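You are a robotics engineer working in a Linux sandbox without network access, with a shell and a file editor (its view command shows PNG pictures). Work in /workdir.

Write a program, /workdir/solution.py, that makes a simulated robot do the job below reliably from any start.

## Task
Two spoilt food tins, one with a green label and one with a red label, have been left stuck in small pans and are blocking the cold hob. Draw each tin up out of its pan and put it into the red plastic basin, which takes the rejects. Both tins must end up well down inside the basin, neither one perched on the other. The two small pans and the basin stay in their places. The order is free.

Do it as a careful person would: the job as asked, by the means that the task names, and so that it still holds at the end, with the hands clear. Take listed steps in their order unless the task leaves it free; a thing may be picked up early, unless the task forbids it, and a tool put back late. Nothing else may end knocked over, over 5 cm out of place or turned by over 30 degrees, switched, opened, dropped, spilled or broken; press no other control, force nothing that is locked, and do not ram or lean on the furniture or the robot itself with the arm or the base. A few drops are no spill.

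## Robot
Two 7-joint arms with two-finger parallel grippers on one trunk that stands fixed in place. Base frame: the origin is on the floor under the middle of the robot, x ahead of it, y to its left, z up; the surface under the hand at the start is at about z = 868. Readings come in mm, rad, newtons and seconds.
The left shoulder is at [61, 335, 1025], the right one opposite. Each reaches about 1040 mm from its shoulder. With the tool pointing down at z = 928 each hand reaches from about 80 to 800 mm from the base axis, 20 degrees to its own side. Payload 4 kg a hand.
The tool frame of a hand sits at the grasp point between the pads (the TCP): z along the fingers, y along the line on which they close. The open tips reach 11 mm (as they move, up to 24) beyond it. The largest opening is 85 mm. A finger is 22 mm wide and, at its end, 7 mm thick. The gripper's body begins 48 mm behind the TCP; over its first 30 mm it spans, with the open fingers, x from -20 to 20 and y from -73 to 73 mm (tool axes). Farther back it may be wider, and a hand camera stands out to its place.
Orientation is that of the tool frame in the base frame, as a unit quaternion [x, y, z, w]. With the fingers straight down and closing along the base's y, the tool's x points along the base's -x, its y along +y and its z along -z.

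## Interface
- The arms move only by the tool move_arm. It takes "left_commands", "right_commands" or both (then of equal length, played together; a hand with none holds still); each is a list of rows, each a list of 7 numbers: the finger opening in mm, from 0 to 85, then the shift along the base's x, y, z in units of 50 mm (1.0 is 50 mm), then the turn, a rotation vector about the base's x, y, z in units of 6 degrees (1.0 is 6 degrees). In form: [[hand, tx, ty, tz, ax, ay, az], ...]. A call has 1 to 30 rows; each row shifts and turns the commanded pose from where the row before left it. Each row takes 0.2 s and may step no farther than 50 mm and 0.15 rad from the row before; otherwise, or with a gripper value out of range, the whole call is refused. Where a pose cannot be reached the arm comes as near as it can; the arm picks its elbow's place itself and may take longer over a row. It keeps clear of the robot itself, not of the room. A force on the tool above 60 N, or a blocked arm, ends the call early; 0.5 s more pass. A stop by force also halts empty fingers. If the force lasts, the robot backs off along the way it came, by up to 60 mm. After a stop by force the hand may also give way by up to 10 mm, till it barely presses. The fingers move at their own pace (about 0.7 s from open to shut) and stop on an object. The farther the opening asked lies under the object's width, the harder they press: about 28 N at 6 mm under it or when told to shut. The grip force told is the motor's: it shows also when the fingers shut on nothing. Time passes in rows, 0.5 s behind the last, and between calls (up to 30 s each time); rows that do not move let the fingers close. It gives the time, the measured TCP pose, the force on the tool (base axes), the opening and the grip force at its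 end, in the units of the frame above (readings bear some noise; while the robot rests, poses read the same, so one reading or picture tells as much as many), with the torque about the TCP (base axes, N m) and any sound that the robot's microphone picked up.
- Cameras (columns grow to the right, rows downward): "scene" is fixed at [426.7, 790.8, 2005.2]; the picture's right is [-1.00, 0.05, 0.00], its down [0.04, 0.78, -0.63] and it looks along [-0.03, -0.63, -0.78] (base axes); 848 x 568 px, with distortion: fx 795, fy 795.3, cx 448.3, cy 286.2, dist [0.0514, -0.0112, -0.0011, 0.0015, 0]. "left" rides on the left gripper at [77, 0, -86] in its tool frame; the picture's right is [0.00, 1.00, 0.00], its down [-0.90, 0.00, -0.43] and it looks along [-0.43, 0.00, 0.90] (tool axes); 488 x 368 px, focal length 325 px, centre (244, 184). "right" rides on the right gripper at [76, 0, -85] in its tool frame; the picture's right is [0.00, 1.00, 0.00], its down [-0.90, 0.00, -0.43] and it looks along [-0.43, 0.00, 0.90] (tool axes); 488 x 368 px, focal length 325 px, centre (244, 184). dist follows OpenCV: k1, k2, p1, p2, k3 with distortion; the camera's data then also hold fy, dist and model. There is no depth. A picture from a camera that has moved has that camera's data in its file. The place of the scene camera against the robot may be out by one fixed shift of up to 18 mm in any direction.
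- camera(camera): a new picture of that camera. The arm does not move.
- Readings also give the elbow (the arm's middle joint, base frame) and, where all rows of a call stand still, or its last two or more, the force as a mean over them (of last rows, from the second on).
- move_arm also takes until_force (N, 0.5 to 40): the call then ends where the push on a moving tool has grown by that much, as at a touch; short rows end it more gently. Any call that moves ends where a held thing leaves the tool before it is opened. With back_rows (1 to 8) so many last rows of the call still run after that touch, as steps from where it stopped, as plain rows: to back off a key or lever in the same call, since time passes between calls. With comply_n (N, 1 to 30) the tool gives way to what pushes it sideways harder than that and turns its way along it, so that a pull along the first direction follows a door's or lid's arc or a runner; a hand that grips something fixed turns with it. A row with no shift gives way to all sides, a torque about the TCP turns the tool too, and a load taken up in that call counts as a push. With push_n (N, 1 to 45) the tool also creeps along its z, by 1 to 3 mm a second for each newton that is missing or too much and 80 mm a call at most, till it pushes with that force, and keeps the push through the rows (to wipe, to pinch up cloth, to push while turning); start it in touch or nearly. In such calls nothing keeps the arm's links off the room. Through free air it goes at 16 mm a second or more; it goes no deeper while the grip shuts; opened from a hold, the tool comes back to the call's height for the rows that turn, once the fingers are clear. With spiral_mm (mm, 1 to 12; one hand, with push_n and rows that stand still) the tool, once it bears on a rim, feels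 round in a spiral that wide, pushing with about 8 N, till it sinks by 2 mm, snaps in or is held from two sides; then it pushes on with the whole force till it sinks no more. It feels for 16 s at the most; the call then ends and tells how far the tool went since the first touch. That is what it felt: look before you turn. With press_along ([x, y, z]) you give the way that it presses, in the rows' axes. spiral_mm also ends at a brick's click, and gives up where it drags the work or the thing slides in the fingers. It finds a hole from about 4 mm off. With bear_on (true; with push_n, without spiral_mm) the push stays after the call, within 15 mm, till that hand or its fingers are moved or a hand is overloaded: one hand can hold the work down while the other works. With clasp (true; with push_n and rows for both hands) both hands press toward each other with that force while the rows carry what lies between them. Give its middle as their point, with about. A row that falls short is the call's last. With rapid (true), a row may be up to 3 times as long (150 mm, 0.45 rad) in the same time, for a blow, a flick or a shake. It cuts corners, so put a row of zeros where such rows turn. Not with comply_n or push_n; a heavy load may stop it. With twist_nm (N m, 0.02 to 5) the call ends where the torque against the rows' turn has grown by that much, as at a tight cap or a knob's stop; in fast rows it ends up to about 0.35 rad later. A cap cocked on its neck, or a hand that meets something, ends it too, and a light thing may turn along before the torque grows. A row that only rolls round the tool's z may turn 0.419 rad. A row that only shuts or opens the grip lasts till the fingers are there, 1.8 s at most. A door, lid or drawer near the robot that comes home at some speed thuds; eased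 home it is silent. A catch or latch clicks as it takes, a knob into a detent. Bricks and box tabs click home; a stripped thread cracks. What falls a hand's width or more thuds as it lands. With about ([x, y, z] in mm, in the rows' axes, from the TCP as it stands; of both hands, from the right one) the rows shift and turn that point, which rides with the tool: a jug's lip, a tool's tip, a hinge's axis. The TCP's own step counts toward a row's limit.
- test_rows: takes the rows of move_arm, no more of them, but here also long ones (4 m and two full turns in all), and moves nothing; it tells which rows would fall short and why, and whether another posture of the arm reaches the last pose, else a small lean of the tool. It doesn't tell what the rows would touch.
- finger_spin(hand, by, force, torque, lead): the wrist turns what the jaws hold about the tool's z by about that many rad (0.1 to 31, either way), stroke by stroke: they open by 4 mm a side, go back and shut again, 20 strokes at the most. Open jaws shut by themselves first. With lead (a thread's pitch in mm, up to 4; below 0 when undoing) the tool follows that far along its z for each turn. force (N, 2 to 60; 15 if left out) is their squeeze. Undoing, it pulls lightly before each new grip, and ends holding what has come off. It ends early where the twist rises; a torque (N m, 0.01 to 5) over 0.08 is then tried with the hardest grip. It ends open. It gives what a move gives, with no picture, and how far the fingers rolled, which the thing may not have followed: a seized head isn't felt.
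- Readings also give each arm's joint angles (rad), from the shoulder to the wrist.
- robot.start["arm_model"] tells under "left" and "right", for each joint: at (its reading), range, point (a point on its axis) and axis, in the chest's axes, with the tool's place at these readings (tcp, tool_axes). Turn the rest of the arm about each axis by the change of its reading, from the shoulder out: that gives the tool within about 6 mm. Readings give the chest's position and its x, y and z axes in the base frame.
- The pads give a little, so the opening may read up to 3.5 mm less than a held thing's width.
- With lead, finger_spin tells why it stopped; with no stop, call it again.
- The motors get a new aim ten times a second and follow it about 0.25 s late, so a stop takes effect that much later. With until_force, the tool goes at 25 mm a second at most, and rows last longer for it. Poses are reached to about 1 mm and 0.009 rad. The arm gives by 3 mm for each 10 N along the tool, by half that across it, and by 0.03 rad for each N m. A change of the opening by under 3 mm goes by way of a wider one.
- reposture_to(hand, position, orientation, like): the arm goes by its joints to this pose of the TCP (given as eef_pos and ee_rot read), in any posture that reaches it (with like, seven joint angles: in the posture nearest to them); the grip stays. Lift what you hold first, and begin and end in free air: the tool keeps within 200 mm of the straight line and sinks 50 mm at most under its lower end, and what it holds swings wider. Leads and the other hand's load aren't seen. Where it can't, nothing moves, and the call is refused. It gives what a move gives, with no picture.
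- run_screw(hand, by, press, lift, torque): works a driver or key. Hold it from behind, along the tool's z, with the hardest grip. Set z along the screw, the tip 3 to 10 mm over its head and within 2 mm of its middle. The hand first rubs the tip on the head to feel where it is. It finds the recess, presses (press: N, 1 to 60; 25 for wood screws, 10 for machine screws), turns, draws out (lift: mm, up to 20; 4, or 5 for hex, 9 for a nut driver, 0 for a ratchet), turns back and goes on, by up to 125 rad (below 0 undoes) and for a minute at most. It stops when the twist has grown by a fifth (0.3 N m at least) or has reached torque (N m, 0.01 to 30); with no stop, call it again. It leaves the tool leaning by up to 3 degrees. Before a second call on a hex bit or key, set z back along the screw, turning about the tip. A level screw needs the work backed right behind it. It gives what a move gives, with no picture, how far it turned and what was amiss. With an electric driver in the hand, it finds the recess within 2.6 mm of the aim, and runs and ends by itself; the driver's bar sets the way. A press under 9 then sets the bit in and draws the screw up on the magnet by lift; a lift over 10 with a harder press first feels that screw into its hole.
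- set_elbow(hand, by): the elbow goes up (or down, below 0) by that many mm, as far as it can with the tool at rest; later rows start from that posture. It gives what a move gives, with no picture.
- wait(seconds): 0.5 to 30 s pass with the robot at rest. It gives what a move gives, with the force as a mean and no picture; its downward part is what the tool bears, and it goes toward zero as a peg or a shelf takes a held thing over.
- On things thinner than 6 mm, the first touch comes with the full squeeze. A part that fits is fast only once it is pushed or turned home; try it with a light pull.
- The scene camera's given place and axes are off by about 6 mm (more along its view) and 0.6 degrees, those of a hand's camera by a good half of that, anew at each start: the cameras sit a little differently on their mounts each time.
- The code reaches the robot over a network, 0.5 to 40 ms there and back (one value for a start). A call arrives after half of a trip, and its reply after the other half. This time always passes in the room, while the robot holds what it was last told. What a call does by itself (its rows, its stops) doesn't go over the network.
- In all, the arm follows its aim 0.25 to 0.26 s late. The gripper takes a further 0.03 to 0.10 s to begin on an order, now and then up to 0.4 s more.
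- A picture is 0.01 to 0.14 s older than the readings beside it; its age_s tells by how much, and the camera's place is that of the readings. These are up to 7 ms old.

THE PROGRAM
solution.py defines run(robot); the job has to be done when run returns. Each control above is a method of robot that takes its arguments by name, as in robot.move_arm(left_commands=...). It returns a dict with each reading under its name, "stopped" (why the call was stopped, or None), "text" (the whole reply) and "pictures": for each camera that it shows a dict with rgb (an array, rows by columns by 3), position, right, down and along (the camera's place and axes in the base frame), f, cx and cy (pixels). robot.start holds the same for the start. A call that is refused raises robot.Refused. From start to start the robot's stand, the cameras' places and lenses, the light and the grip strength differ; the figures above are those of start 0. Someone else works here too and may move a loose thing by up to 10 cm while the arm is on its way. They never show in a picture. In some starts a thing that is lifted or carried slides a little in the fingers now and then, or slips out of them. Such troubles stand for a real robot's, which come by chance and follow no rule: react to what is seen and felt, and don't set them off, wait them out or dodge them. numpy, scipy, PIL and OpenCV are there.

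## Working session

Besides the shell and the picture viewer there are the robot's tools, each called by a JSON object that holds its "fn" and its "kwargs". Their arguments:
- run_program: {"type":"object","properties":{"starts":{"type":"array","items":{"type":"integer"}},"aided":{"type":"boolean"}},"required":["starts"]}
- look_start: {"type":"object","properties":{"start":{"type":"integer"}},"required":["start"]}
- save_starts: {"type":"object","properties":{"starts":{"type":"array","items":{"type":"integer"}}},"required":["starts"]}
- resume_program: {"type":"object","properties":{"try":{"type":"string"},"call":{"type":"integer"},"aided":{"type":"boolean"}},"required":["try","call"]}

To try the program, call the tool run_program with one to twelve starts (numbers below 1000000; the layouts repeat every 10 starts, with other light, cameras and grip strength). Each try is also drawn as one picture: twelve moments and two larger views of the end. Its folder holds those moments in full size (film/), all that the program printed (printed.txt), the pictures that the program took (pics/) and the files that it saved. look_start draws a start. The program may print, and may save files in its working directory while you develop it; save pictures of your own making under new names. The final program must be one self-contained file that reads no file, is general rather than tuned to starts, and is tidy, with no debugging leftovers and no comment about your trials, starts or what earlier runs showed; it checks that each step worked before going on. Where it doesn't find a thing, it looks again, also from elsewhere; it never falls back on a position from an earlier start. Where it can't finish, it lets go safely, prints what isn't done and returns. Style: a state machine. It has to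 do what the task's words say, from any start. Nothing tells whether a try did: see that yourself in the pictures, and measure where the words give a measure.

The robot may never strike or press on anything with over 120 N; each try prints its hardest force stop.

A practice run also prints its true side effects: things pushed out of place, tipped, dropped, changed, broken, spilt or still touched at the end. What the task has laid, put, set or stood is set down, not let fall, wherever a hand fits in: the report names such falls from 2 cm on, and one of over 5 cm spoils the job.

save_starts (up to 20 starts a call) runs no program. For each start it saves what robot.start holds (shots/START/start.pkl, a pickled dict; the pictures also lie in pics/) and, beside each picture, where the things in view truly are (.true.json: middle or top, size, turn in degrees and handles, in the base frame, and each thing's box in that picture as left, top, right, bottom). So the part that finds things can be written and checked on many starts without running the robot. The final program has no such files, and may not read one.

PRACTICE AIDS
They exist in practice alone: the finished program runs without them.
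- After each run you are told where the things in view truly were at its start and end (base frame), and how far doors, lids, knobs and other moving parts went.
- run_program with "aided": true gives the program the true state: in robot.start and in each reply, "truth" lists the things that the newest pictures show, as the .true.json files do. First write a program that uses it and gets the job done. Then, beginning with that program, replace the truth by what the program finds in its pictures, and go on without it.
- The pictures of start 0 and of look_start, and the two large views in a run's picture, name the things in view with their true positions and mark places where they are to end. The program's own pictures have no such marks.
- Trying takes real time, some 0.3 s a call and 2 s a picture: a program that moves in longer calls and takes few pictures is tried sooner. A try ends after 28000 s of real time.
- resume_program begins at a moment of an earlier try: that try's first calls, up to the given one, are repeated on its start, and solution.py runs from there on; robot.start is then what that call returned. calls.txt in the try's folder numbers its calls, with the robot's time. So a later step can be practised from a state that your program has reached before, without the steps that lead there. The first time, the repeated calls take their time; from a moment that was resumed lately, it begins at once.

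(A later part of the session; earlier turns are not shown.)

View /workdir/v/m0.png

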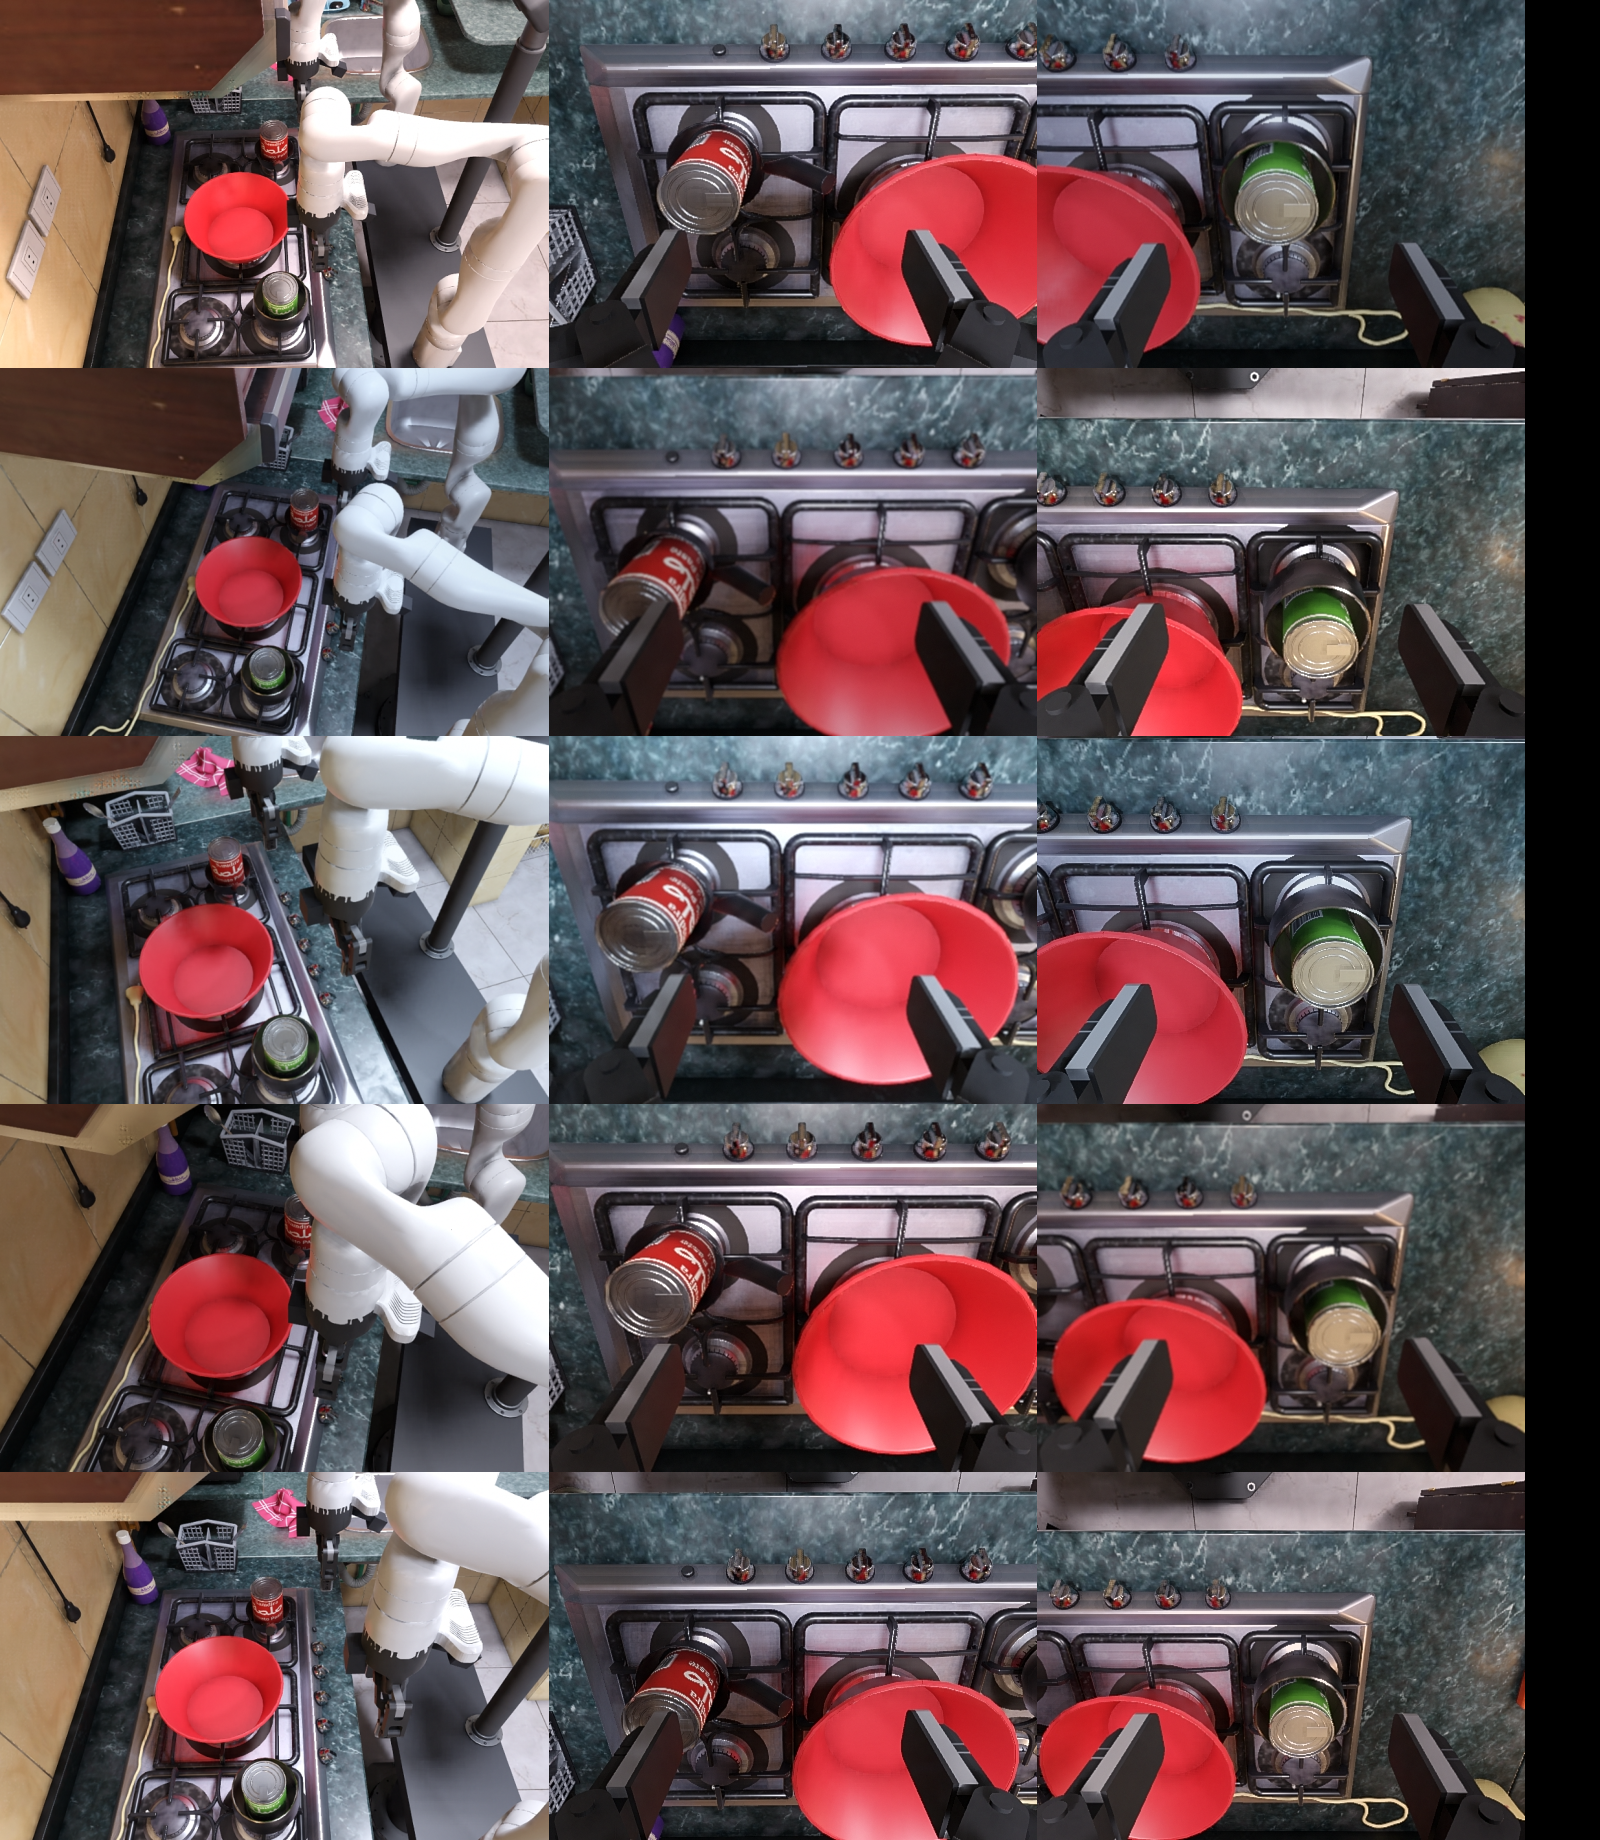

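View /workdir/v/m1.png

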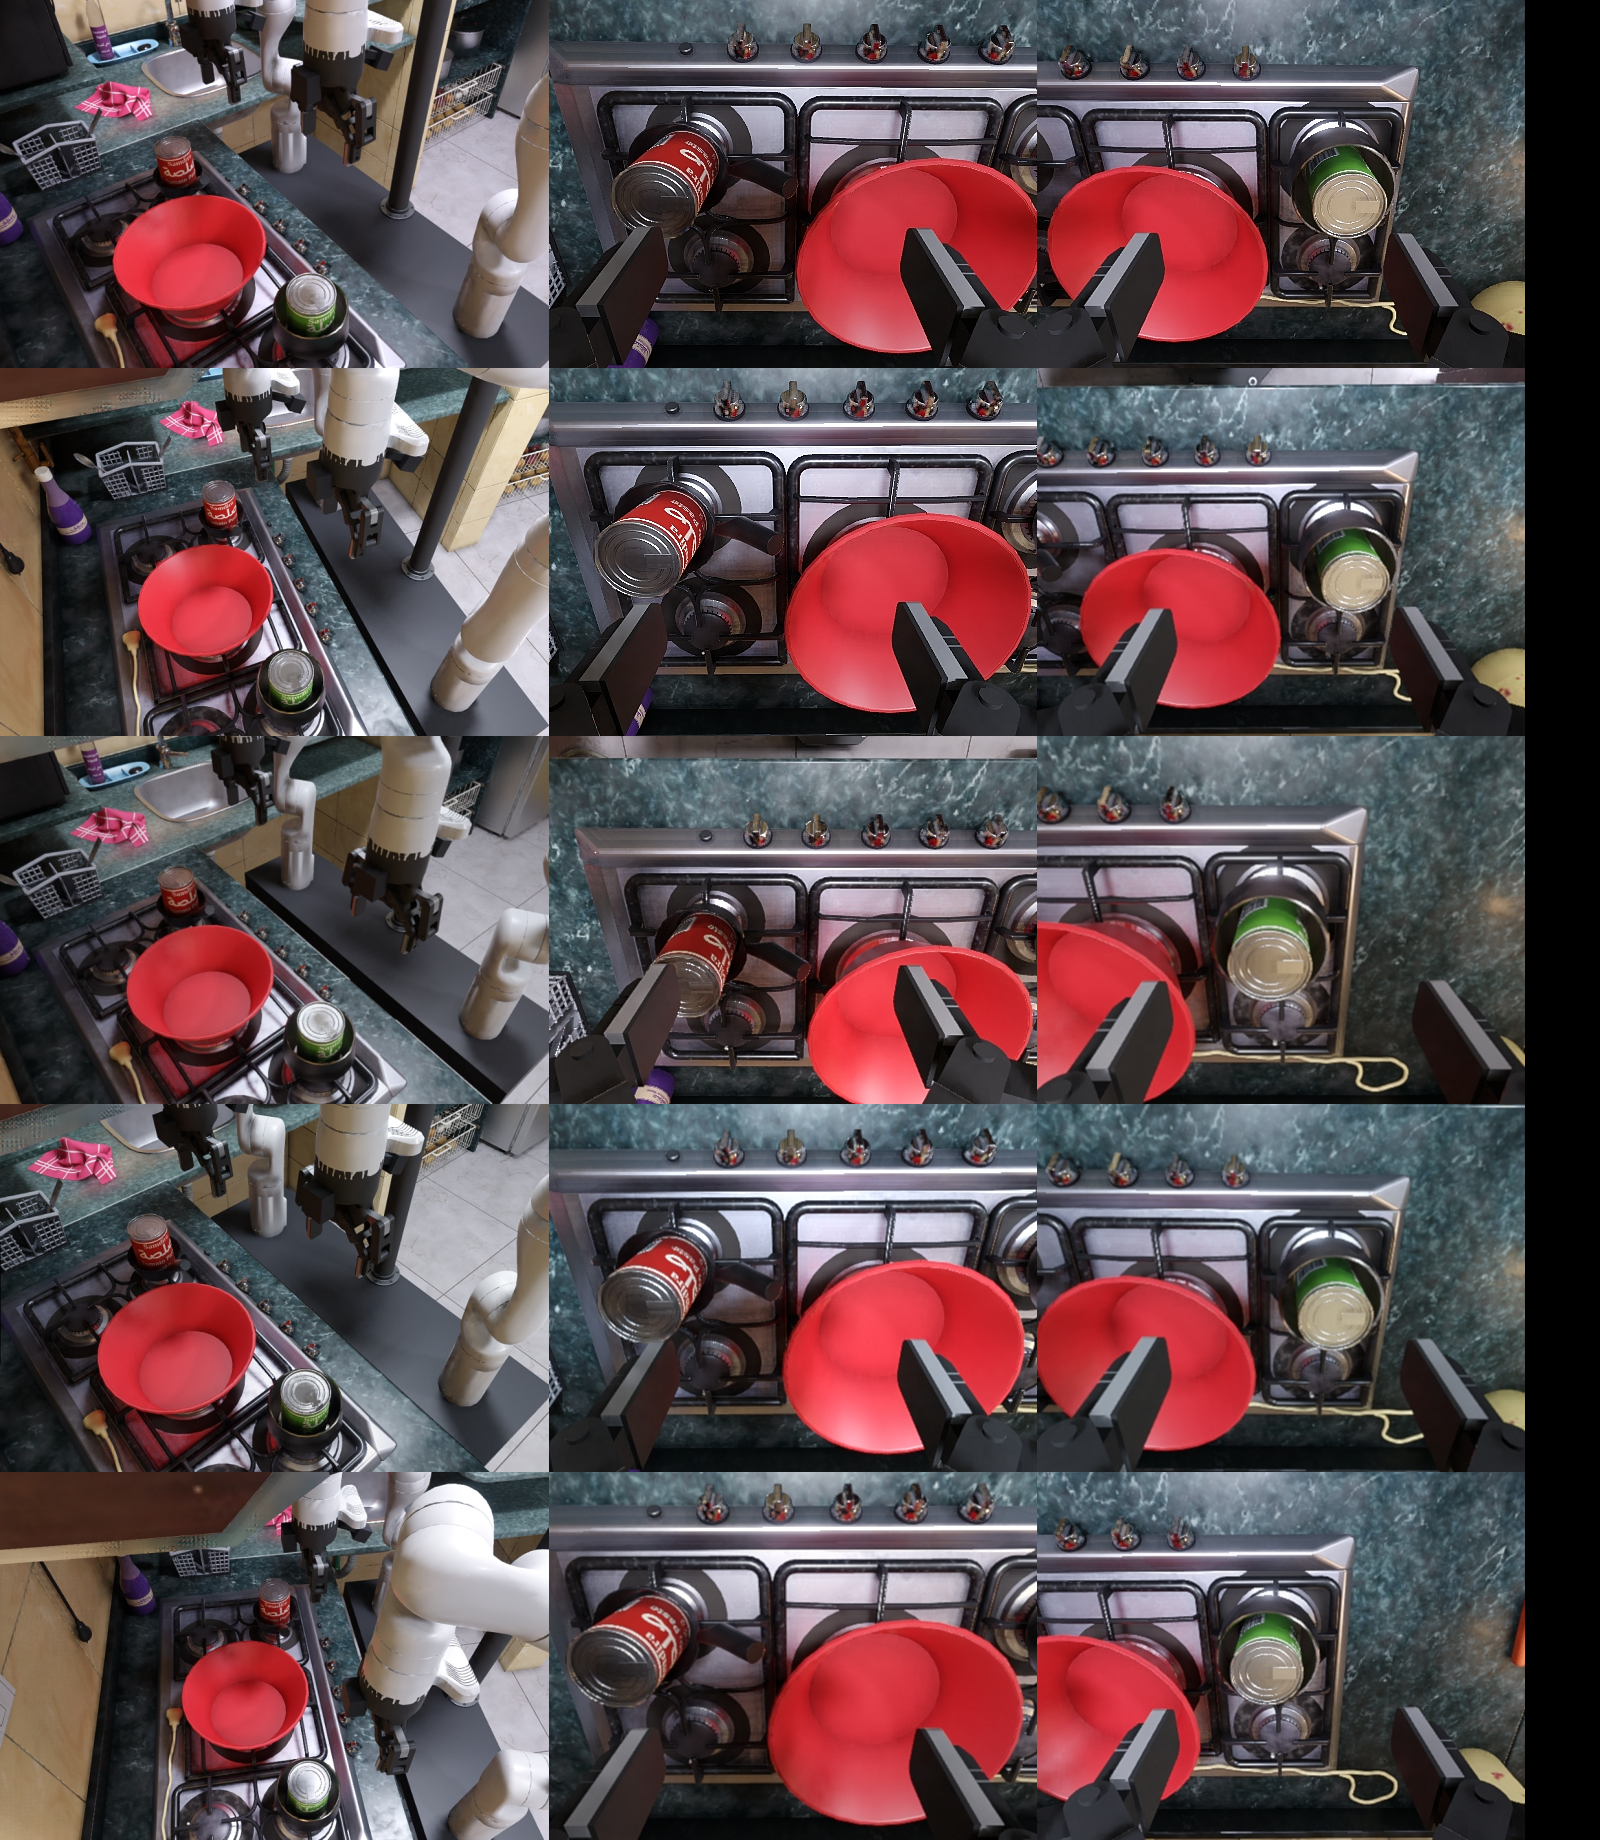

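```bash
cd /workdir; python3 - <<'E'
import pickle
import numpy as np,cv2
from PIL import Image
ims=[pickle.load(open(f'shots/{s}/start.pkl','rb'))['pictures']['scene']['rgb'] for s in [0,1,10,13,17,14]]
Image.fromarray(np.vstack([np.hstack(ims[i:i+2]) for i in (0,2,4)])).save('v/hood.png')
E
```

```text
(no output)
```

View /workdir/v/hood.png

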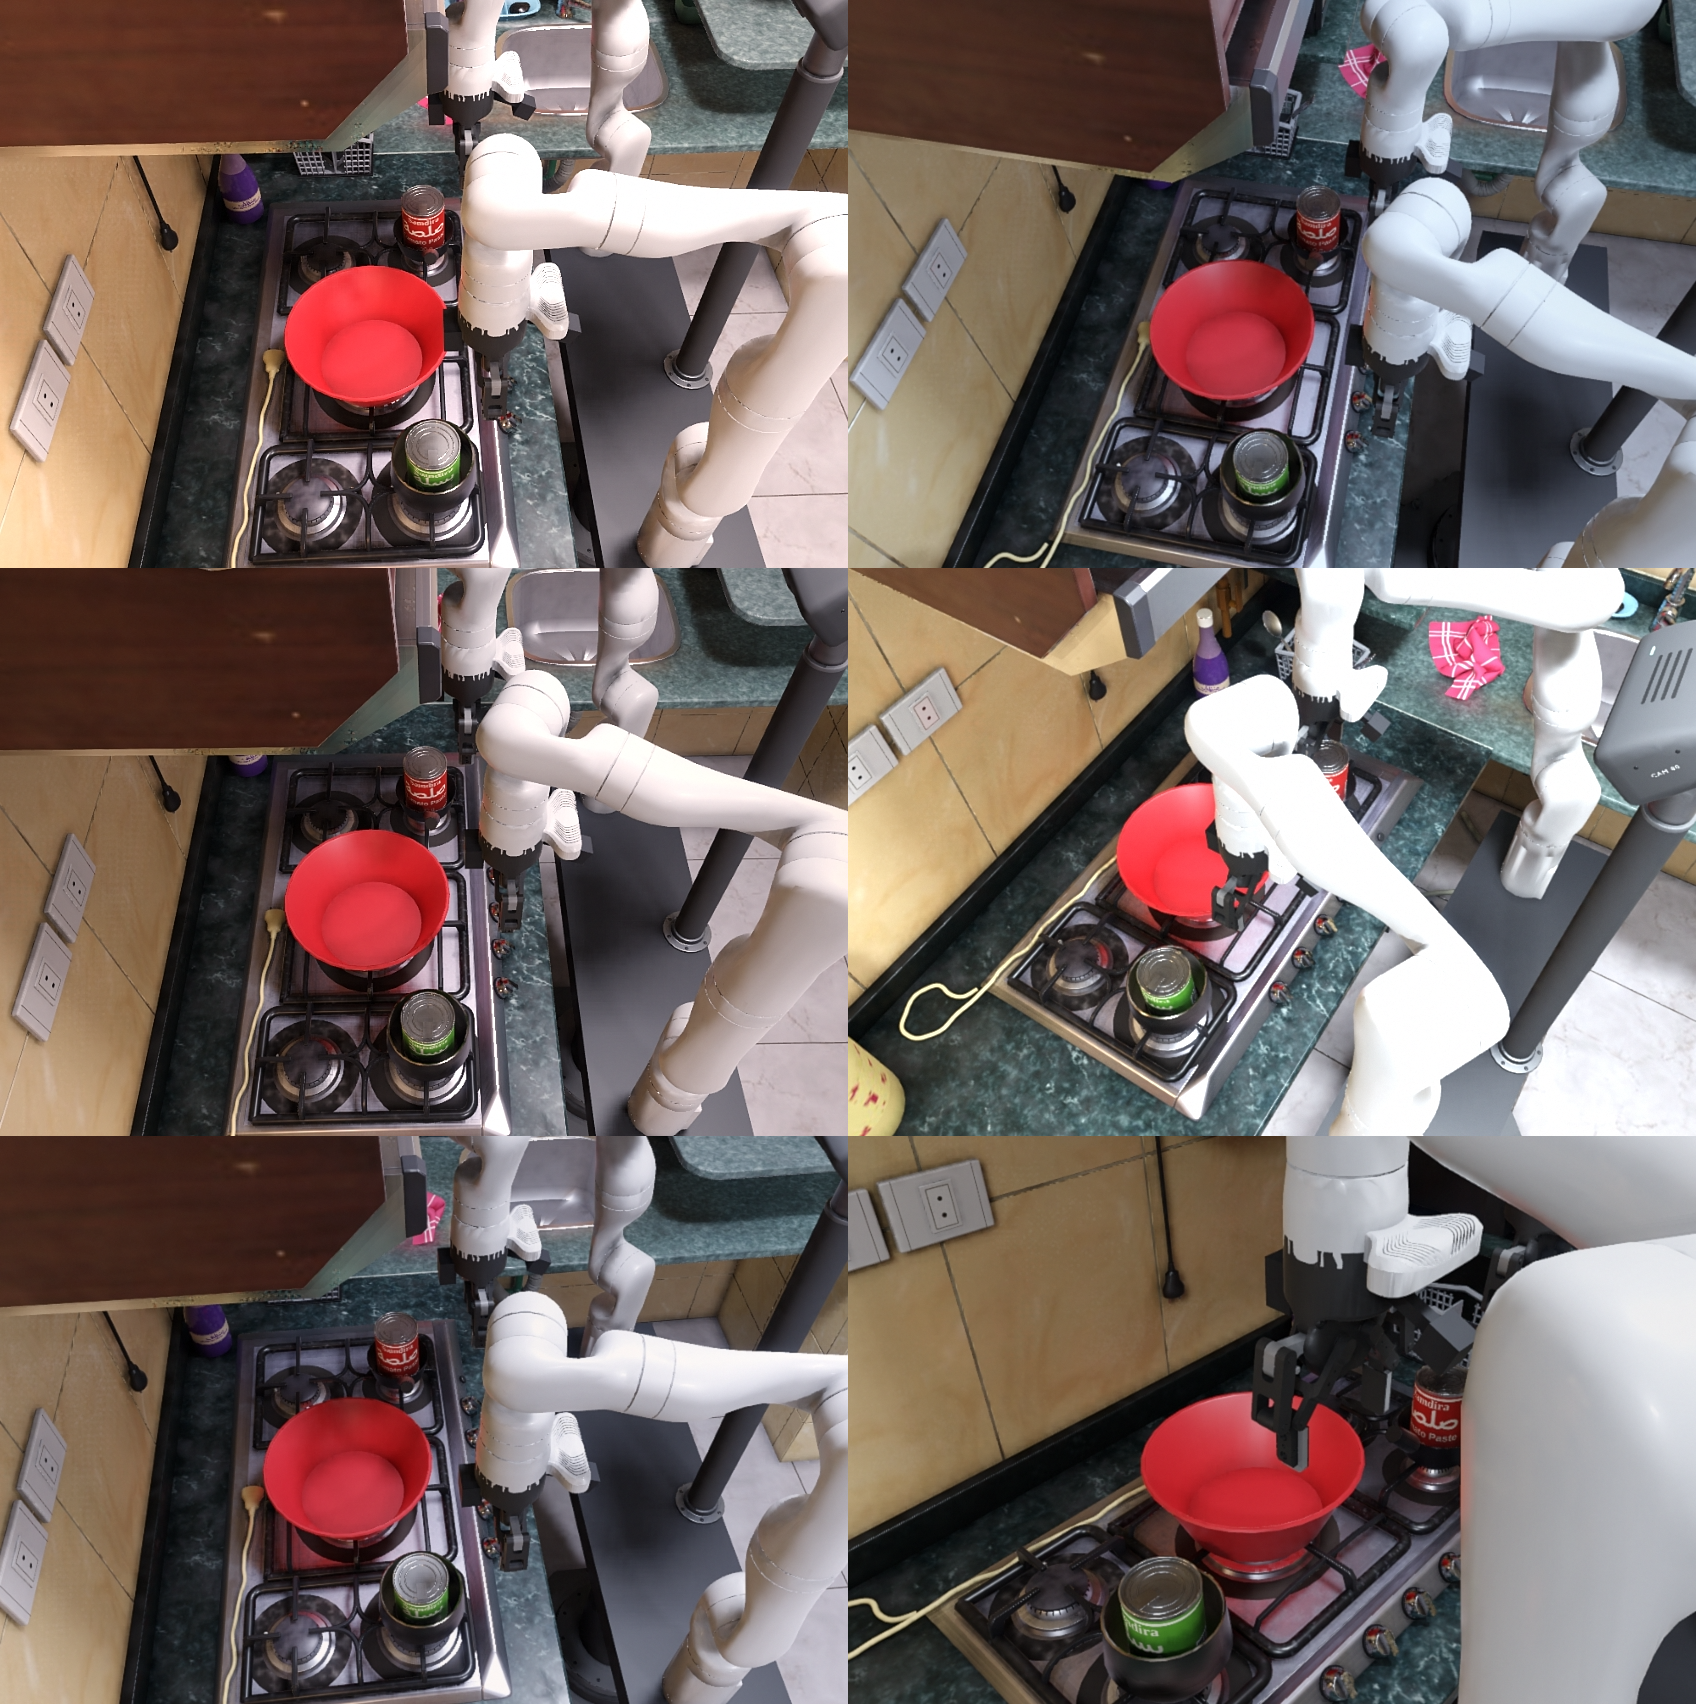

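```bash
cd /workdir; cat > tri.py <<'E'
import pickle,json
import numpy as np,cv2
def load(s): return pickle.load(open(f'shots/{s}/start.pkl','rb'))
def off(s):
    t=[t for t in json.load(open(f'shots/{s}/pics/000_scene.true.json'))['things'] if t['name']=='plastic basin'][0]
    return np.array(t['centre'])-[520,70,958]
def ray(p,uv):
    K=np.array([[p['f'],0,p['cx']],[0,p.get('fy',p['f']),p['cy']],[0,0,1]])
    x,y=cv2.undistortPoints(np.array([[uv]],float),K,np.array(p.get('dist',np.zeros(5))))[0,0]
    d=p['along']+x*p['right']+y*p['down']; return d/np.linalg.norm(d)
def tri(obs):
    A=np.zeros((3,3));b=np.zeros(3);L=[]
    for s,uv in obs.items():
        p=load(s)['pictures']['scene'];d=ray(p,uv);o=p['position']-off(s)
        M=np.eye(3)-np.outer(d,d);A+=M;b+=M@o;L.append((M,o))
    x=np.linalg.solve(A,b);return x.round(),[round(np.linalg.norm(M@(x-o))) for M,o in L]
if __name__=='__main__':
    print(tri({0:(438,96),1:(416,148),10:(430,132),13:(290,92),17:(418,104)}))
    print(tri({0:(326,139),1:(302,172),10:(318,177),13:(192,89),17:(305,154)}))
    print(tri({0:(338,150),1:(317,181),10:(331,186),13:(217,107),17:(320,162)}))
    # basin floor
    for s,pts in {0:[(321,357),(422,357),(371,320)],1:[(338,355),(438,355)]}.items():
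        p=load(s)['pictures']['scene']
        for uv in pts:
            d=ray(p,uv);print(s,(p['position']+d*(916-p['position'][2])/d[2]-off(s)).round())
E
python3 tri.py
```

```text
(array([ 409.,  229., 1567.]), [4, 13, 3, 4, 10])
(array([ 507.,  253., 1543.]), [4, 14, 2, 5, 10])
(array([ 500.,  238., 1516.]), [3, 12, 2, 3, 9])
0 [596.  55. 916.]
0 [431.  64. 916.]
0 [515. -16. 916.]
1 [580.  90. 916.]
1 [419.  60. 916.]
```

```bash
cd /workdir; cat > solution.py <<'E'
import numpy as np, pickle
from scipy.spatial.transform import Rotation as Rot
DOWN=Rot.from_quat([0,1,0,0])
class B:
    def __init__(s,robot):
        s.r=robot; s.last=robot.start; s.grip={'left':85,'right':85}; s.log=[]; s.truth={}
        s.note(robot.start)
    def note(s,r):
        s.last={**s.last,**r}
        for t in r.get('truth',[]) or []:
            if 'tin' in t['name'] or 'basin' in t['name'] or 'milk' in t['name']:
                print('      T',t['name'],t['centre'],t['yaw'],t['tilt'])
    def pos(s,h): return np.array(s.last[h+'_eef_pos'])
    def go(s,h,p,yaw=0,step=30,grip=None,hold=0,**kw):
        if grip is not None: s.grip[h]=grip
        d=np.array(p)-s.pos(h); rv=(Rot.from_euler('z',yaw,degrees=True)*DOWN*Rot.from_quat(s.last[h+'_ee_rot']).inv()).as_rotvec()
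        n=int(max(1,np.ceil(np.linalg.norm(d)/step),np.ceil(np.linalg.norm(rv)/0.14)))
        rows=[[s.grip[h],*(d/n/50),*(np.degrees(rv)/n/6)]]*n+[[s.grip[h],0,0,0,0,0,0]]*hold
        r=s.r.move_arm(**{h+'_commands':[[float(x) for x in q] for q in rows]},**kw)
        print(h,np.round(p),'t',r['time_s'],r[h+'_eef_pos'],'F',r[h+'_wrist_force'],r[h+'_ft_torque'],'w',r[h+'_grip_width'],r[h+'_grip_force'],'el',r[h+'_elbow'],r[h+'_joint angles'],r['stopped'],list(r.get('pictures',{})))
        s.note(r); return r
def run(robot):
    b=B(robot)
    T=robot.start['truth']
    tins=sorted([np.array(t['centre']) for t in T if t['name']=='food tin'],key=lambda c:-c[1])
    bas=np.array([t['centre'] for t in T if 'basin' in t['name']][0])
    for h,c,dx in (('left',tins[0],40),('right',tins[-1],-40)):
        p=b.pos(h); r=b.go(h,[p[0],p[1],1120])
        print(r['text']); print(list(r))
        b.go(h,[c[0],c[1],1120]); r=robot.camera(camera=h); print(list(r),r['text'])
        y=45 if h=='left' else -45
        b.go(h,[c[0],c[1],1100],yaw=y); robot.camera(camera=h)
        b.go(h,[c[0],c[1],1100],yaw=-y); robot.camera(camera=h)
        b.go(h,[c[0],c[1],1060]); robot.camera(camera=h)
        b.go(h,[c[0],c[1],1005],until_force=8,step=10)
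        b.go(h,b.pos(h),grip=0,hold=4); robot.camera(camera=h)
        for z in (1009,1015,1030,1060,1120):
            b.go(h,[c[0],c[1],z],step=10,hold=3)
        robot.camera(camera=h); b.note(robot.camera(camera='scene'))
        b.go(h,[bas[0]+dx,bas[1],1120],hold=3);robot.camera(camera=h); b.note(robot.camera(camera='scene'))
        b.go(h,[bas[0]+dx,bas[1],1040],hold=3,until_force=5,step=10)
        r=b.go(h,[bas[0]+dx,bas[1],995],until_force=4,step=3);print(r['text']);robot.camera(camera=h)
        b.go(h,b.pos(h),hold=4)
        b.go(h,b.pos(h),grip=85,hold=4)
        b.go(h,[bas[0]+dx,bas[1],1120]);robot.camera(camera=h)
        b.go(h,[c[0]-50,c[1],1120]); b.note(robot.camera(camera='scene'))
E
```

```text
(no output)
```

{"fn": "run_program", "kwargs": {"starts": [0], "aided": true}}

```text
start 0: the program ran to its end; ended at 81 s after 62 calls; force stops 0; side effects: none; picture: runs/002_start0/film.png
truly, at the start (base frame, mm): food tin middle [427.0, 283.0, 970.0], turned 180.0 degrees; plastic basin middle [520.0, 70.0, 958.0], turned 180.0 degrees; food tin middle [428.0, -185.0, 970.0], turned 180.0 degrees; steel milk pot middle [427.0, 283.0, 952.0], turned 180.0 degrees; old milk pan middle [428.0, -147.0, 964.0], turned 180.0 degrees; large burner cap middle [432.0, 292.0, 896.0], turned 180.0 degrees; small ring knob middle [304.0, -120.0, 876.0], turned to 0.0 degrees (shut 0.0, open 170.0); simmer ring knob middle [304.0, -48.0, 876.0], turned to 0.0 degrees (shut 0.0, open 170.0); hob spark button middle [309.0, -185.0, 872.0], slid to -0.0 (shut 0.0, open 4.0); medium ring knob middle [304.0, 170.0, 876.0], turned to 0.0 degrees (shut 0.0, open 170.0); wok ring knob middle [304.0, 27.0, 876.0], turned to 0.0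 degrees (shut 0.0, open 170.0); near pan support middle [524.0, 289.0, 890.0], turned 180.0 degrees; far pan support middle [524.0, -179.0, 890.0], turned 180.0 degrees; large ring knob middle [304.0, 99.0, 876.0], turned to 0.0 degrees (shut 0.0, open 170.0); wok pan support middle [513.0, 70.0, 890.0], turned 180.0 degrees; medium burner cap middle [612.0, 295.0, 896.0], turned 180.0 degrees
truly, at the end (base frame, mm): food tin middle [560.0, 71.0, 970.0], turned 180.0 degrees; plastic basin middle [520.0, 70.0, 958.0], turned 180.0 degrees; food tin middle [482.0, 70.0, 970.0], turned 180.0 degrees; steel milk pot middle [427.0, 283.0, 952.0], turned 180.0 degrees; old milk pan middle [428.0, -147.0, 964.0], turned 180.0 degrees; large burner cap middle [432.0, 292.0, 896.0], turned 180.0 degrees; hob spark button middle [309.0, -185.0, 872.0], slid to -0.0 (shut 0.0, open 4.0); small ring knob middle [304.0, -120.0, 876.0], turned to 0.0 degrees (shut 0.0, open 170.0); far pan support middle [524.0, -179.0, 890.0], turned 180.0 degrees; near pan support middle [524.0, 289.0, 890.0], turned 180.0 degrees; medium ring knob middle [304.0, 170.0, 876.0], turned to 0.0 degrees (shut 0.0, open 170.0); simmer ring knob middle [304.0, -48.0, 876.0], turned to 0.0 degrees (shut 0.0, open 170.0); large ring knob middle [304.0, 99.0, 876.0], turned to 0.0 degrees (shut 0.0, open 170.0); simmer burner cap middle [610.0, -175.0, 896.0], turned 180.0 degrees; medium burner cap middle [612.0, 295.0, 896.0], turned 180.0 degrees; wok ring knob middle [304.0, 27.0, 876.0], turned to 0.0 degrees (shut 0.0, open 170.0)
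truly, parts that move: small ring knob turns from 0 (shut) to 170 (open) degrees: 0 at the start, 0 to 0 on the way, 0 at the end; simmer ring knob turns from 0 (shut) to 170 (open) degrees: 0 at the start, 0 to 0 on the way, 0 at the end; hob spark button slides from 0 (shut) to 4 (open) mm: -0 at the start, -0 to -0 on the way, -0 at the end; medium ring knob turns from 0 (shut) to 170 (open) degrees: 0 at the start, 0 to 0 on the way, 0 at the end; wok ring knob turns from 0 (shut) to 170 (open) degrees: 0 at the start, 0 to 0 on the way, 0 at the end; large ring knob turns from 0 (shut) to 170 (open) degrees: 0 at the start, 0 to 0 on the way, 0 at the end
04, -0.01, 0.0]
right_grip_width: 74.1
right_grip_force: 27.7
right_joint angles: [0.4, 0.845, -0.935, 0.97, 0.649, 1.58, 2.016]
right_elbow: [348.8, -214.5, 1307.5]
right joints allow a turn about the tool's z of: [5.585, -1.222]
chest position: [-0.0, 0.1, 1024.9]
chest axes: [[1.0, 0.0, 0.0], [0.0, 1.0, 0.0], [0.0, 0.0, 1.0]]
stopped in row 15 (right hand): the force on the tool changed by as much as was asked; the commanded pose now lies on the row's line, as far along as the tool got
right [ 481.   70. 1006.] t 75.6 [482.0, 69.6, 1006.0] F [-0.7, 0.1, -4.6] [0.02, -0.01, 0.0] w 74.1 27.7 el [350.0, -215.9, 1305.9] [0.401, 0.85, -0.935, 0.953, 0.646, 1.592, 2.025] None []
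      T food tin [560.0, 71.0, 970.0] 180.0 0
      T plastic basin [520.0, 70.0, 958.0] 180.0 0
      T food tin [482.0, 70.0, 971.0] -180.0 1
      T steel milk pot [427.0, 283.0, 952.0] 180.0 0
      T old milk pan [428.0, -147.0, 964.0] 180.0 0
right [ 482.   70. 1006.] t 77.2 [481.5, 69.8, 1005.9] F [0.1, -0.7, 0.3] [-0.01, 0.0, -0.01] w 85.0 0.1 el [352.2, -216.1, 1308.6] [0.401, 0.845, -0.934, 0.967, 0.648, 1.581, 2.014] None []
      T food tin [560.0, 71.0, 970.0] 180.0 0
      T plastic basin [520.0, 70.0, 958.0] 180.0 0
      T food tin [482.0, 70.0, 970.0] 180.0 0
      T steel milk pot [427.0, 283.0, 952.0] 180.0 0
      T old milk pan [428.0, -147.0, 964.0] 180.0 0
right [ 480.   70. 1120.] t 78.5 [480.0, 70.6, 1119.6] F [0.1, 0.8, -0.5] [0.01, 0.05, 0.02] w 85.0 0.1 el [325.0, -177.9, 1312.0] [0.545, 0.822, -0.897, 0.538, 0.649, 1.929, 2.149] None []
      T food tin [560.0, 71.0, 970.0] 180.0 0
      T plastic basin [520.0, 70.0, 958.0] 180.0 0
      T food tin [482.0, 70.0, 970.0] 180.0 0
      T steel milk pot [427.0, 283.0, 952.0] 180.0 0
      T old milk pan [428.0, -147.0, 964.0] 180.0 0
right [ 378. -185. 1120.] t 81.1 [377.3, -186.2, 1119.0] F [-0.3, 0.1, 0.5] [0.01, 0.03, -0.02] w 85.0 0.1 el [138.8, -389.9, 1433.4] [-0.562, 0.25, -1.255, 1.515, 0.239, 1.546, 2.459] None []
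      T food tin [560.0, 71.0, 970.0] 180.0 0
      T plastic basin [520.0, 70.0, 958.0] 180.0 0
      T food tin [482.0, 70.0, 970.0] 180.0 0
      T steel milk pot [427.0, 283.0, 952.0] 180.0 0
      T old milk pan [428.0, -147.0, 964.0] 180.0 0
      T food tin [560.0, 71.0, 970.0] 180.0 0
      T plastic basin [520.0, 70.0, 958.0] 180.0 0
      T food tin [482.0, 70.0, 970.0] 180.0 0
      T steel milk pot [427.0, 283.0, 952.0] 180.0 0
      T old milk pan [428.0, -147.0, 964.0] 180.0 0
```

```bash
cd /workdir; grep -v '^      T' runs/002_start0/printed.txt | cut -c1-260 | head -120; ls runs/002_start0 runs/002_start0/pics
```

```text
left [ 359.  287. 1120.] t 1.2 [358.5, 285.7, 1120.9] F [-0.4, -0.2, 0.0] [0.02, -0.02, -0.03] w 85.0 0.1 el [48.3, 337.2, 1448.4] [0.176, -0.028, 0.031, 1.648, 0.002, 1.524, 2.998] None []
time_s: 1.2
left_eef_pos: [358.5, 285.7, 1120.9]
left_ee_rot: [0.0, 1.0, 0.0, -0.001]
left_wrist_force: [-0.4, -0.2, 0.0]
left_ft_torque: [0.02, -0.02, -0.03]
left_grip_width: 85.0
left_grip_force: 0.1
left_joint angles: [0.176, -0.028, 0.031, 1.648, 0.002, 1.524, 2.998]
left_elbow: [48.3, 337.2, 1448.4]
right_eef_pos: [363.8, -96.0, 1190.2]
right_ee_rot: [0.0, 1.0, 0.0, 0.0]
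right_wrist_force: [-0.1, 0.2, 0.9]
right_ft_torque: [-0.03, 0.03, 0.03]
right_grip_width: 85.2
right_grip_force: 0.2
right_joint angles: [0.572, 0.183, -0.106, 1.194, 0.019, 1.766, 2.468]
right_elbow: [128.5, -292.5, 1440.0]
left joints allow a turn about the tool's z of: [0.0, -5.934]
chest position: [-0.0, 0.1, 1024.9]
chest axes: [[1.0, 0.0, 0.0], [0.0, 1.0, 0.0], [0.0, 0.0, 1.0]]
['stopped', 'text', 'time_s', 'left_eef_pos', 'left_ee_rot', 'left_wrist_force', 'left_ft_torque', 'left_grip_width', 'left_grip_force', 'left_joint angles', 'left_elbow', 'right_eef_pos', 'right_ee_rot', 'right_wrist_force', 'right_ft_torque', 'right_grip_wid
left [ 427.  283. 1120.] t 2.3 [427.8, 283.9, 1120.0] F [1.1, 0.0, -0.2] [0.0, -0.02, 0.03] w 85.0 0.0 el [117.3, 326.8, 1441.2] [0.161, 0.134, 0.047, 1.475, -0.007, 1.534, 3.028] None []
['stopped', 'text', 'taken', 'truth', 'pictures'] taken
left [ 427.  283. 1100.] t 4.1 [426.9, 284.0, 1099.6] F [0.2, -0.4, -0.4] [-0.01, -0.01, -0.02] w 85.0 0.1 el [119.1, 321.8, 1445.1] [0.209, 0.134, 0.098, 1.541, -0.007, 1.466, 2.246] None []
left [ 427.  283. 1100.] t 7.9 [426.6, 281.7, 1099.6] F [-0.4, -0.2, -1.1] [0.05, 0.0, 0.0] w 85.0 0.1 el [229.8, 523.7, 1359.4] [-0.801, 0.672, -1.738, 1.511, 0.665, 1.717, 3.058] None []
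left [ 427.  283. 1060.] t 9.7 [427.8, 283.2, 1059.1] F [0.2, -0.5, -0.1] [-0.03, 0.01, 0.01] w 85.0 0.1 el [196.8, 493.6, 1388.7] [-0.812, 0.541, -1.494, 1.611, 0.539, 1.506, 2.433] None []
left [ 427.  283. 1005.] t 12.4 [426.4, 283.9, 1006.7] F [0.3, 1.2, -0.3] [0.03, -0.03, 0.03] w 85.0 0.0 el [205.6, 501.4, 1379.9] [-0.817, 0.578, -1.456, 1.758, 0.592, 1.346, 2.377] None []
left [ 426.  284. 1007.] t 13.9 [426.4, 283.7, 1006.9] F [-0.8, -0.3, 3.7] [0.0, 0.04, 0.04] w 73.9 27.2 el [210.7, 502.2, 1381.0] [-0.812, 0.583, -1.454, 1.751, 0.59, 1.354, 2.384] None []
left [ 427.  283. 1009.] t 15.3 [426.8, 283.5, 1007.2] F [1.2, 0.2, -3.5] [-0.1, 0.05, 0.01] w 73.9 27.6 el [207.3, 497.9, 1379.5] [-0.803, 0.579, -1.447, 1.747, 0.592, 1.358, 2.374] None []
left [ 427.  283. 1015.] t 16.6 [426.8, 283.0, 1015.6] F [-0.3, 0.0, -4.8] [-0.05, -0.04, 0.0] w 73.9 27.5 el [204.1, 496.5, 1383.9] [-0.812, 0.569, -1.463, 1.735, 0.585, 1.374, 2.388] None []
left [ 427.  283. 1030.] t 18.2 [427.4, 283.0, 1029.9] F [-0.8, 1.1, -5.1] [0.0, 0.02, 0.0] w 73.9 27.6 el [202.3, 497.0, 1384.9] [-0.819, 0.56, -1.477, 1.695, 0.564, 1.415, 2.403] None []
left [ 427.  283. 1060.] t 20.1 [426.7, 283.1, 1060.1] F [-0.3, -0.3, -4.1] [0.03, -0.01, -0.02] w 73.9 27.6 el [192.4, 490.8, 1389.5] [-0.833, 0.534, -1.504, 1.62, 0.532, 1.494, 2.433] None []
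left [ 427.  283. 1120.] t 22.4 [427.8, 282.3, 1120.3] F [-0.4, 0.3, -4.6] [0.0, -0.01, -0.03] w 73.9 27.7 el [183.3, 476.3, 1397.6] [-0.817, 0.492, -1.529, 1.447, 0.494, 1.66, 2.482] None []
left [ 560.   70. 1120.] t 25.4 [561.1, 70.3, 1120.3] F [0.7, -1.3, -4.6] [-0.01, -0.02, -0.01] w 73.9 27.5 el [358.8, 283.3, 1314.3] [0.185, 0.815, -1.098, 0.651, 0.764, 1.923, 2.346] None []
left [ 560.   70. 1040.] t 29.9 [559.5, 69.7, 1040.3] F [0.2, -0.4, -4.7] [0.0, 0.01, -0.01] w 73.9 27.6 el [373.5, 317.1, 1306.3] [0.061, 0.853, -1.15, 0.96, 0.764, 1.695, 2.232] None []
left [560.  70. 995.] t 33.3 [559.9, 70.8, 1006.9] F [0.1, -0.3, -3.3] [-0.03, -0.04, -0.03] w 73.9 27.2 el [377.9, 326.2, 1301.2] [0.033, 0.873, -1.138, 1.052, 0.77, 1.606, 2.204] stopped in row 14 (left hand): the force on the tool changed by as much as was 
time_s: 33.3
left_eef_pos: [559.9, 70.8, 1006.9]
left_ee_rot: [0.003, 1.0, -0.002, 0.001]
left_wrist_force: [0.1, -0.3, -3.3]
left_ft_torque: [-0.03, -0.04, -0.03]
left_grip_width: 73.9
left_grip_force: 27.2
left_joint angles: [0.033, 0.873, -1.138, 1.052, 0.77, 1.606, 2.204]
left_elbow: [377.9, 326.2, 1301.2]
right_eef_pos: [363.9, -95.9, 1190.1]
right_ee_rot: [0.001, 1.0, 0.0, 0.0]
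right_wrist_force: [0.5, 1.1, 0.6]
right_ft_torque: [0.02, 0.01, 0.02]
right_grip_width: 85.2
right_grip_force: 0.2
right_joint angles: [0.572, 0.183, -0.106, 1.194, 0.019, 1.766, 2.468]
right_elbow: [125.0, -291.3, 1438.8]
left joints allow a turn about the tool's z of: [1.047, -5.76]
chest position: [0.1, 0.1, 1024.9]
chest axes: [[1.0, 0.0, -0.0001], [0.0, 1.0, 0.0], [0.0001, 0.0, 1.0]]
stopped in row 14 (left hand): the force on the tool changed by as much as was asked; the commanded pose now lies on the row's line, as far along as the tool got
left [ 560.   71. 1007.] t 34.9 [559.2, 70.5, 1007.2] F [0.3, 1.1, -3.0] [-0.02, -0.02, -0.01] w 73.9 27.3 el [379.4, 327.3, 1297.9] [0.042, 0.876, -1.133, 1.04, 0.768, 1.62, 2.197] None []
left [ 559.   70. 1007.] t 36.4 [559.3, 70.1, 1006.8] F [0.8, -0.5, 0.3] [-0.01, -0.01, 0.0] w 85.3 0.0 el [377.8, 324.3, 1296.6] [0.04, 0.873, -1.133, 1.049, 0.77, 1.611, 2.199] None []
left [ 560.   70. 1120.] t 37.8 [558.9, 69.3, 1121.4] F [0.2, -0.3, -0.8] [-0.01, 0.05, -0.02] w 85.3 0.1 el [358.2, 285.8, 1319.4] [0.182, 0.81, -1.098, 0.658, 0.756, 1.918, 2.342] None []
left [ 377.  283. 1120.] t 40.5 [377.4, 284.8, 1119.2] F [-0.1, 0.3, 0.5] [0.01, -0.01, 0.03] w 85.3 0.1 el [126.7, 481.7, 1411.4] [-1.054, 0.421, -1.714, 1.583, 0.417, 1.614, 2.491] None []
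right [ 364.  -96. 1120.] t 41.8 [363.9, -96.2, 1119.8] F [-0.8, -0.4, 0.7] [0.04, 0.0, -0.01] w 85.2 0.1 el [122.4, -295.3, 1441.3] [0.555, 0.171, -0.12, 1.435, 0.021, 1.538, 2.466] None []
time_s: 41.8
left_eef_pos: [377.7, 284.7, 1119.1]
left_ee_rot: [0.0, 1.0, 0.0, 0.001]
left_wrist_force: [-0.4, 0.9, -0.1]
left_ft_torque: [-0.01, 0.02, -0.02]
left_grip_width: 85.3
left_grip_force: 0.0
left_joint angles: [-1.051, 0.421, -1.71, 1.581, 0.417, 1.616, 2.489]
left_elbow: [132.1, 479.5, 1412.2]
right_eef_pos: [363.9, -96.2, 1119.8]
right_ee_rot: [0.0, 1.0, 0.0, 0.0]
right_wrist_force: [-0.8, -0.4, 0.7]
right_ft_torque: [0.04, 0.0, -0.01]
right_grip_width: 85.2
right_grip_force: 0.1
right_joint angles: [0.555, 0.171, -0.12, 1.435, 0.021, 1.538, 2.466]
right_elbow: [122.4, -295.3, 1441.3]
right joints allow a turn about the tool's z of: [5.585, -0.524]
chest position: [-0.0, 0.1, 1024.9]
chest axes: [[1.0, 0.0, 0.0], [0.0, 1.0, 0.0], [0.0, 0.0, 1.0]]
['stopped', 'text', 'time_s', 'left_eef_pos', 'left_ee_rot', 'left_wrist_force', 'left_ft_torque', 'left_grip_width', 'left_grip_force', 'left_joint angles', 'left_elbow', 'right_eef_pos', 'right_ee_rot', 'right_wrist_force', 'right_ft_torque', 'right_grip_wid
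right [ 428. -185. 1120.] t 43.1 [426.7, -186.3, 1119.3] F [-0.4, 0.0, -0.3] [0.01, 0.02, -0.02] w 85.2 0.1 el [138.7, -311.9, 1437.2] [0.346, 0.192, -0.03, 1.408, 0.002, 1.543, 2.768] None []
['stopped', 'text', 'taken', 'truth', 'pictures'] taken
right [ 428. -185. 1100.] t 44.9 [428.6, -183.2, 1100.7] F [0.8, 1.1, -0.1] [0.03, 0.04, -0.04] w 85.2 0.1 el [141.0, -302.2, 1436.7] [0.414, 0.201, 0.047, 1.456, -0.009, 1.489, 1.986] None []
right [ 428. -185. 1100.] t 48.5 [428.1, -186.3, 1100.0] F [0.4, -0.2, 0.0] [0.01, 0.05, 0.02] w 85.2 0.1 el [231.6, -431.7, 1393.3] [-0.487, 0.501, -1.396, 1.442, 0.492, 1.595, 3.06] None []
right [ 428. -185. 1060.] t 50.3 [427.8, -184.6, 1060.0] F [-0.5, -0.1, 0.1] [0.02, -0.03, -0.04] w 85.2 0.1 el [209.4, -405.5, 1410.1] [-0.422, 0.429, -1.176, 1.546, 0.396, 1.435, 2.363] None []
right [ 428. -185. 1005.] t 53.1 [428.0, -185.8, 1004.7] F [-0.1, 0.2, -0.4] [0.02, -0.01, -0.01] w 85.2 0.0 el [229.3, -414.0, 1400.5] [-0.403, 0.475, -1.14, 1.679, 0.447, 1.283, 2.314] None []
right [ 428. -186. 1005.] t 54.6 [427.3, -185.9, 1005.6] F [-0.2, 0.6, -0.4] [0.01, 0.01, -0.01] w 74.1 27.2 el [225.4, -413.2, 1402.4] [-0.408, 0.468, -1.143, 1.686, 0.447, 1.276, 2.316] None []
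right [ 428. -185. 1009.] t 56.0 [428.1, -185.3, 1007.3] F [0.0, -0.9, -4.6] [0.0, 0.01, 0.0] w 74.1 27.3 el [232.1, -410.6, 1399.4] [-0.403, 0.475, -1.141, 1.672, 0.445, 1.29, 2.318] None []
right [ 428. -185. 1015.] t 57.3 [427.9, -185.2, 1015.9] F [0.0, -0.2, -3.8] [0.02, 0.0, 0.04] w 74.1 27.9 el [220.5, -409.6, 1406.4] [-0.412, 0.459, -1.15, 1.662, 0.436, 1.304, 2.325] None []
right [ 428. -185. 1030.] t 58.9 [428.6, -184.7, 1031.1] F [0.5, 0.1, -4.3] [-0.01, 0.0, 0.01] w 74.1 27.8 el [220.4, -411.2, 1405.4] [-0.412, 0.452, -1.157, 1.616, 0.421, 1.356, 2.34] None []
right [ 428. -185. 1060.] t 60.6 [428.3, -184.6, 1059.4] F [0.2, -0.9, -4.0] [0.02, 0.02, 0.03] w 74.1 27.9 el [207.3, -409.4, 1409.4] [-0.422, 0.422, -1.175, 1.552, 0.396, 1.426, 2.365] None []
right [ 428. -185. 1120.] t 63.1 [428.0, -185.3, 1118.9] F [-0.5, -0.3, -4.2] [-0.03, 0.0, 0.0] w 74.1 27.3 el [201.8, -398.6, 1415.8] [-0.41, 0.396, -1.189, 1.379, 0.363, 1.606, 2.407] None []
right [ 480.   70. 1120.] t 66.2 [479.2, 70.8, 1119.0] F [-0.1, 0.5, -4.3] [0.01, 0.03, -0.03] w 74.1 27.6 el [321.6, -178.5, 1315.6] [0.55, 0.82, -0.897, 0.541, 0.658, 1.929, 2.149] None []
right [ 480.   70. 1040.] t 70.6 [480.2, 69.9, 1041.7] F [0.1, 0.4, -5.7] [0.02, 0.03, 0.0] w 74.1 27.3 el [343.1, -210.9, 1313.0] [0.429, 0.829, -0.942, 0.866, 0.646, 1.681, 2.046] None []
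right [480.  70. 995.] t 74.1 [480.8, 69.5, 1005.7] F [0.2, 0.9, -3.3] [0.04, -0.01, 0.0] w 74.1 27.7 el [348.8, -214.5, 1307.5] [0.4, 0.845, -0.935, 0.97, 0.649, 1.58, 2.016] stopped in row 15 (right hand): the force on the tool changed by as much as was aske
time_s: 74.1
left_eef_pos: [378.3, 284.5, 1119.2]
left_ee_rot: [0.0, 1.0, 0.0, 0.001]
left_wrist_force: [0.0, -0.9, -0.3]
left_ft_torque: [0.0, 0.02, -0.04]
left_grip_width: 85.3
left_grip_force: 0.0
left_joint angles: [-1.049, 0.421, -1.709, 1.581, 0.419, 1.616, 2.489]
left_elbow: [132.1, 479.5, 1412.2]
right_eef_pos: [480.8, 69.5, 1005.7]
right_ee_rot: [-0.001, 1.0, 0.0, 0.002]
right_wrist_force: [0.2, 0.9, -3.3]
right_ft_torque: [0.04, -0.01, 0.0]
right_grip_width: 74.1
right_grip_force: 27.7
right_joint angles: [0.4, 0.845, -0.935, 0.97, 0.649, 1.58, 2.016]
right_elbow: [348.8, -214.5, 1307.5]
right joints allow a turn about the tool's z of: [5.585, -1.222]
chest position: [-0.0, 0.1, 1024.9]
chest axes: [[1.0, 0.0, 0.0], [0.0, 1.0, 0.0], [0.0, 0.0, 1.0]]
stopped in row 15 (right hand): the force on the tool changed by as much as was asked; the commanded pose now lies on the row's line, as far along as the tool got
runs/002_start0:
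calls.txt
film
film.png
pics
printed.txt
solution.py

runs/002_start0/pics:
000_left.json
000_left.png
000_right.json
000_right.png
000_scene.json
000_scene.png
003_left.json
003_left.png
005_left.json
005_left.png
008_left.json
008_left.png
010_left.json
010_left.png
014_left.json
014_left.png
021_left.json
021_left.png
022_scene.json
022_scene.png
024_left.json
024_left.png
025_scene.json
025_scene.png
029_left.json
029_left.png
033_left.json
033_left.png
036_scene.json
036_scene.png
039_right.json
039_right.png
041_right.json
041_right.png
044_right.json
044_right.png
046_right.json
046_right.png
050_right.json
050_right.png
057_right.json
057_right.png
058_scene.json
058_scene.png
060_right.json
060_right.png
061_scene.json
061_scene.png
065_right.json
065_right.png
069_right.json
069_right.png
072_scene.json
072_scene.png
```

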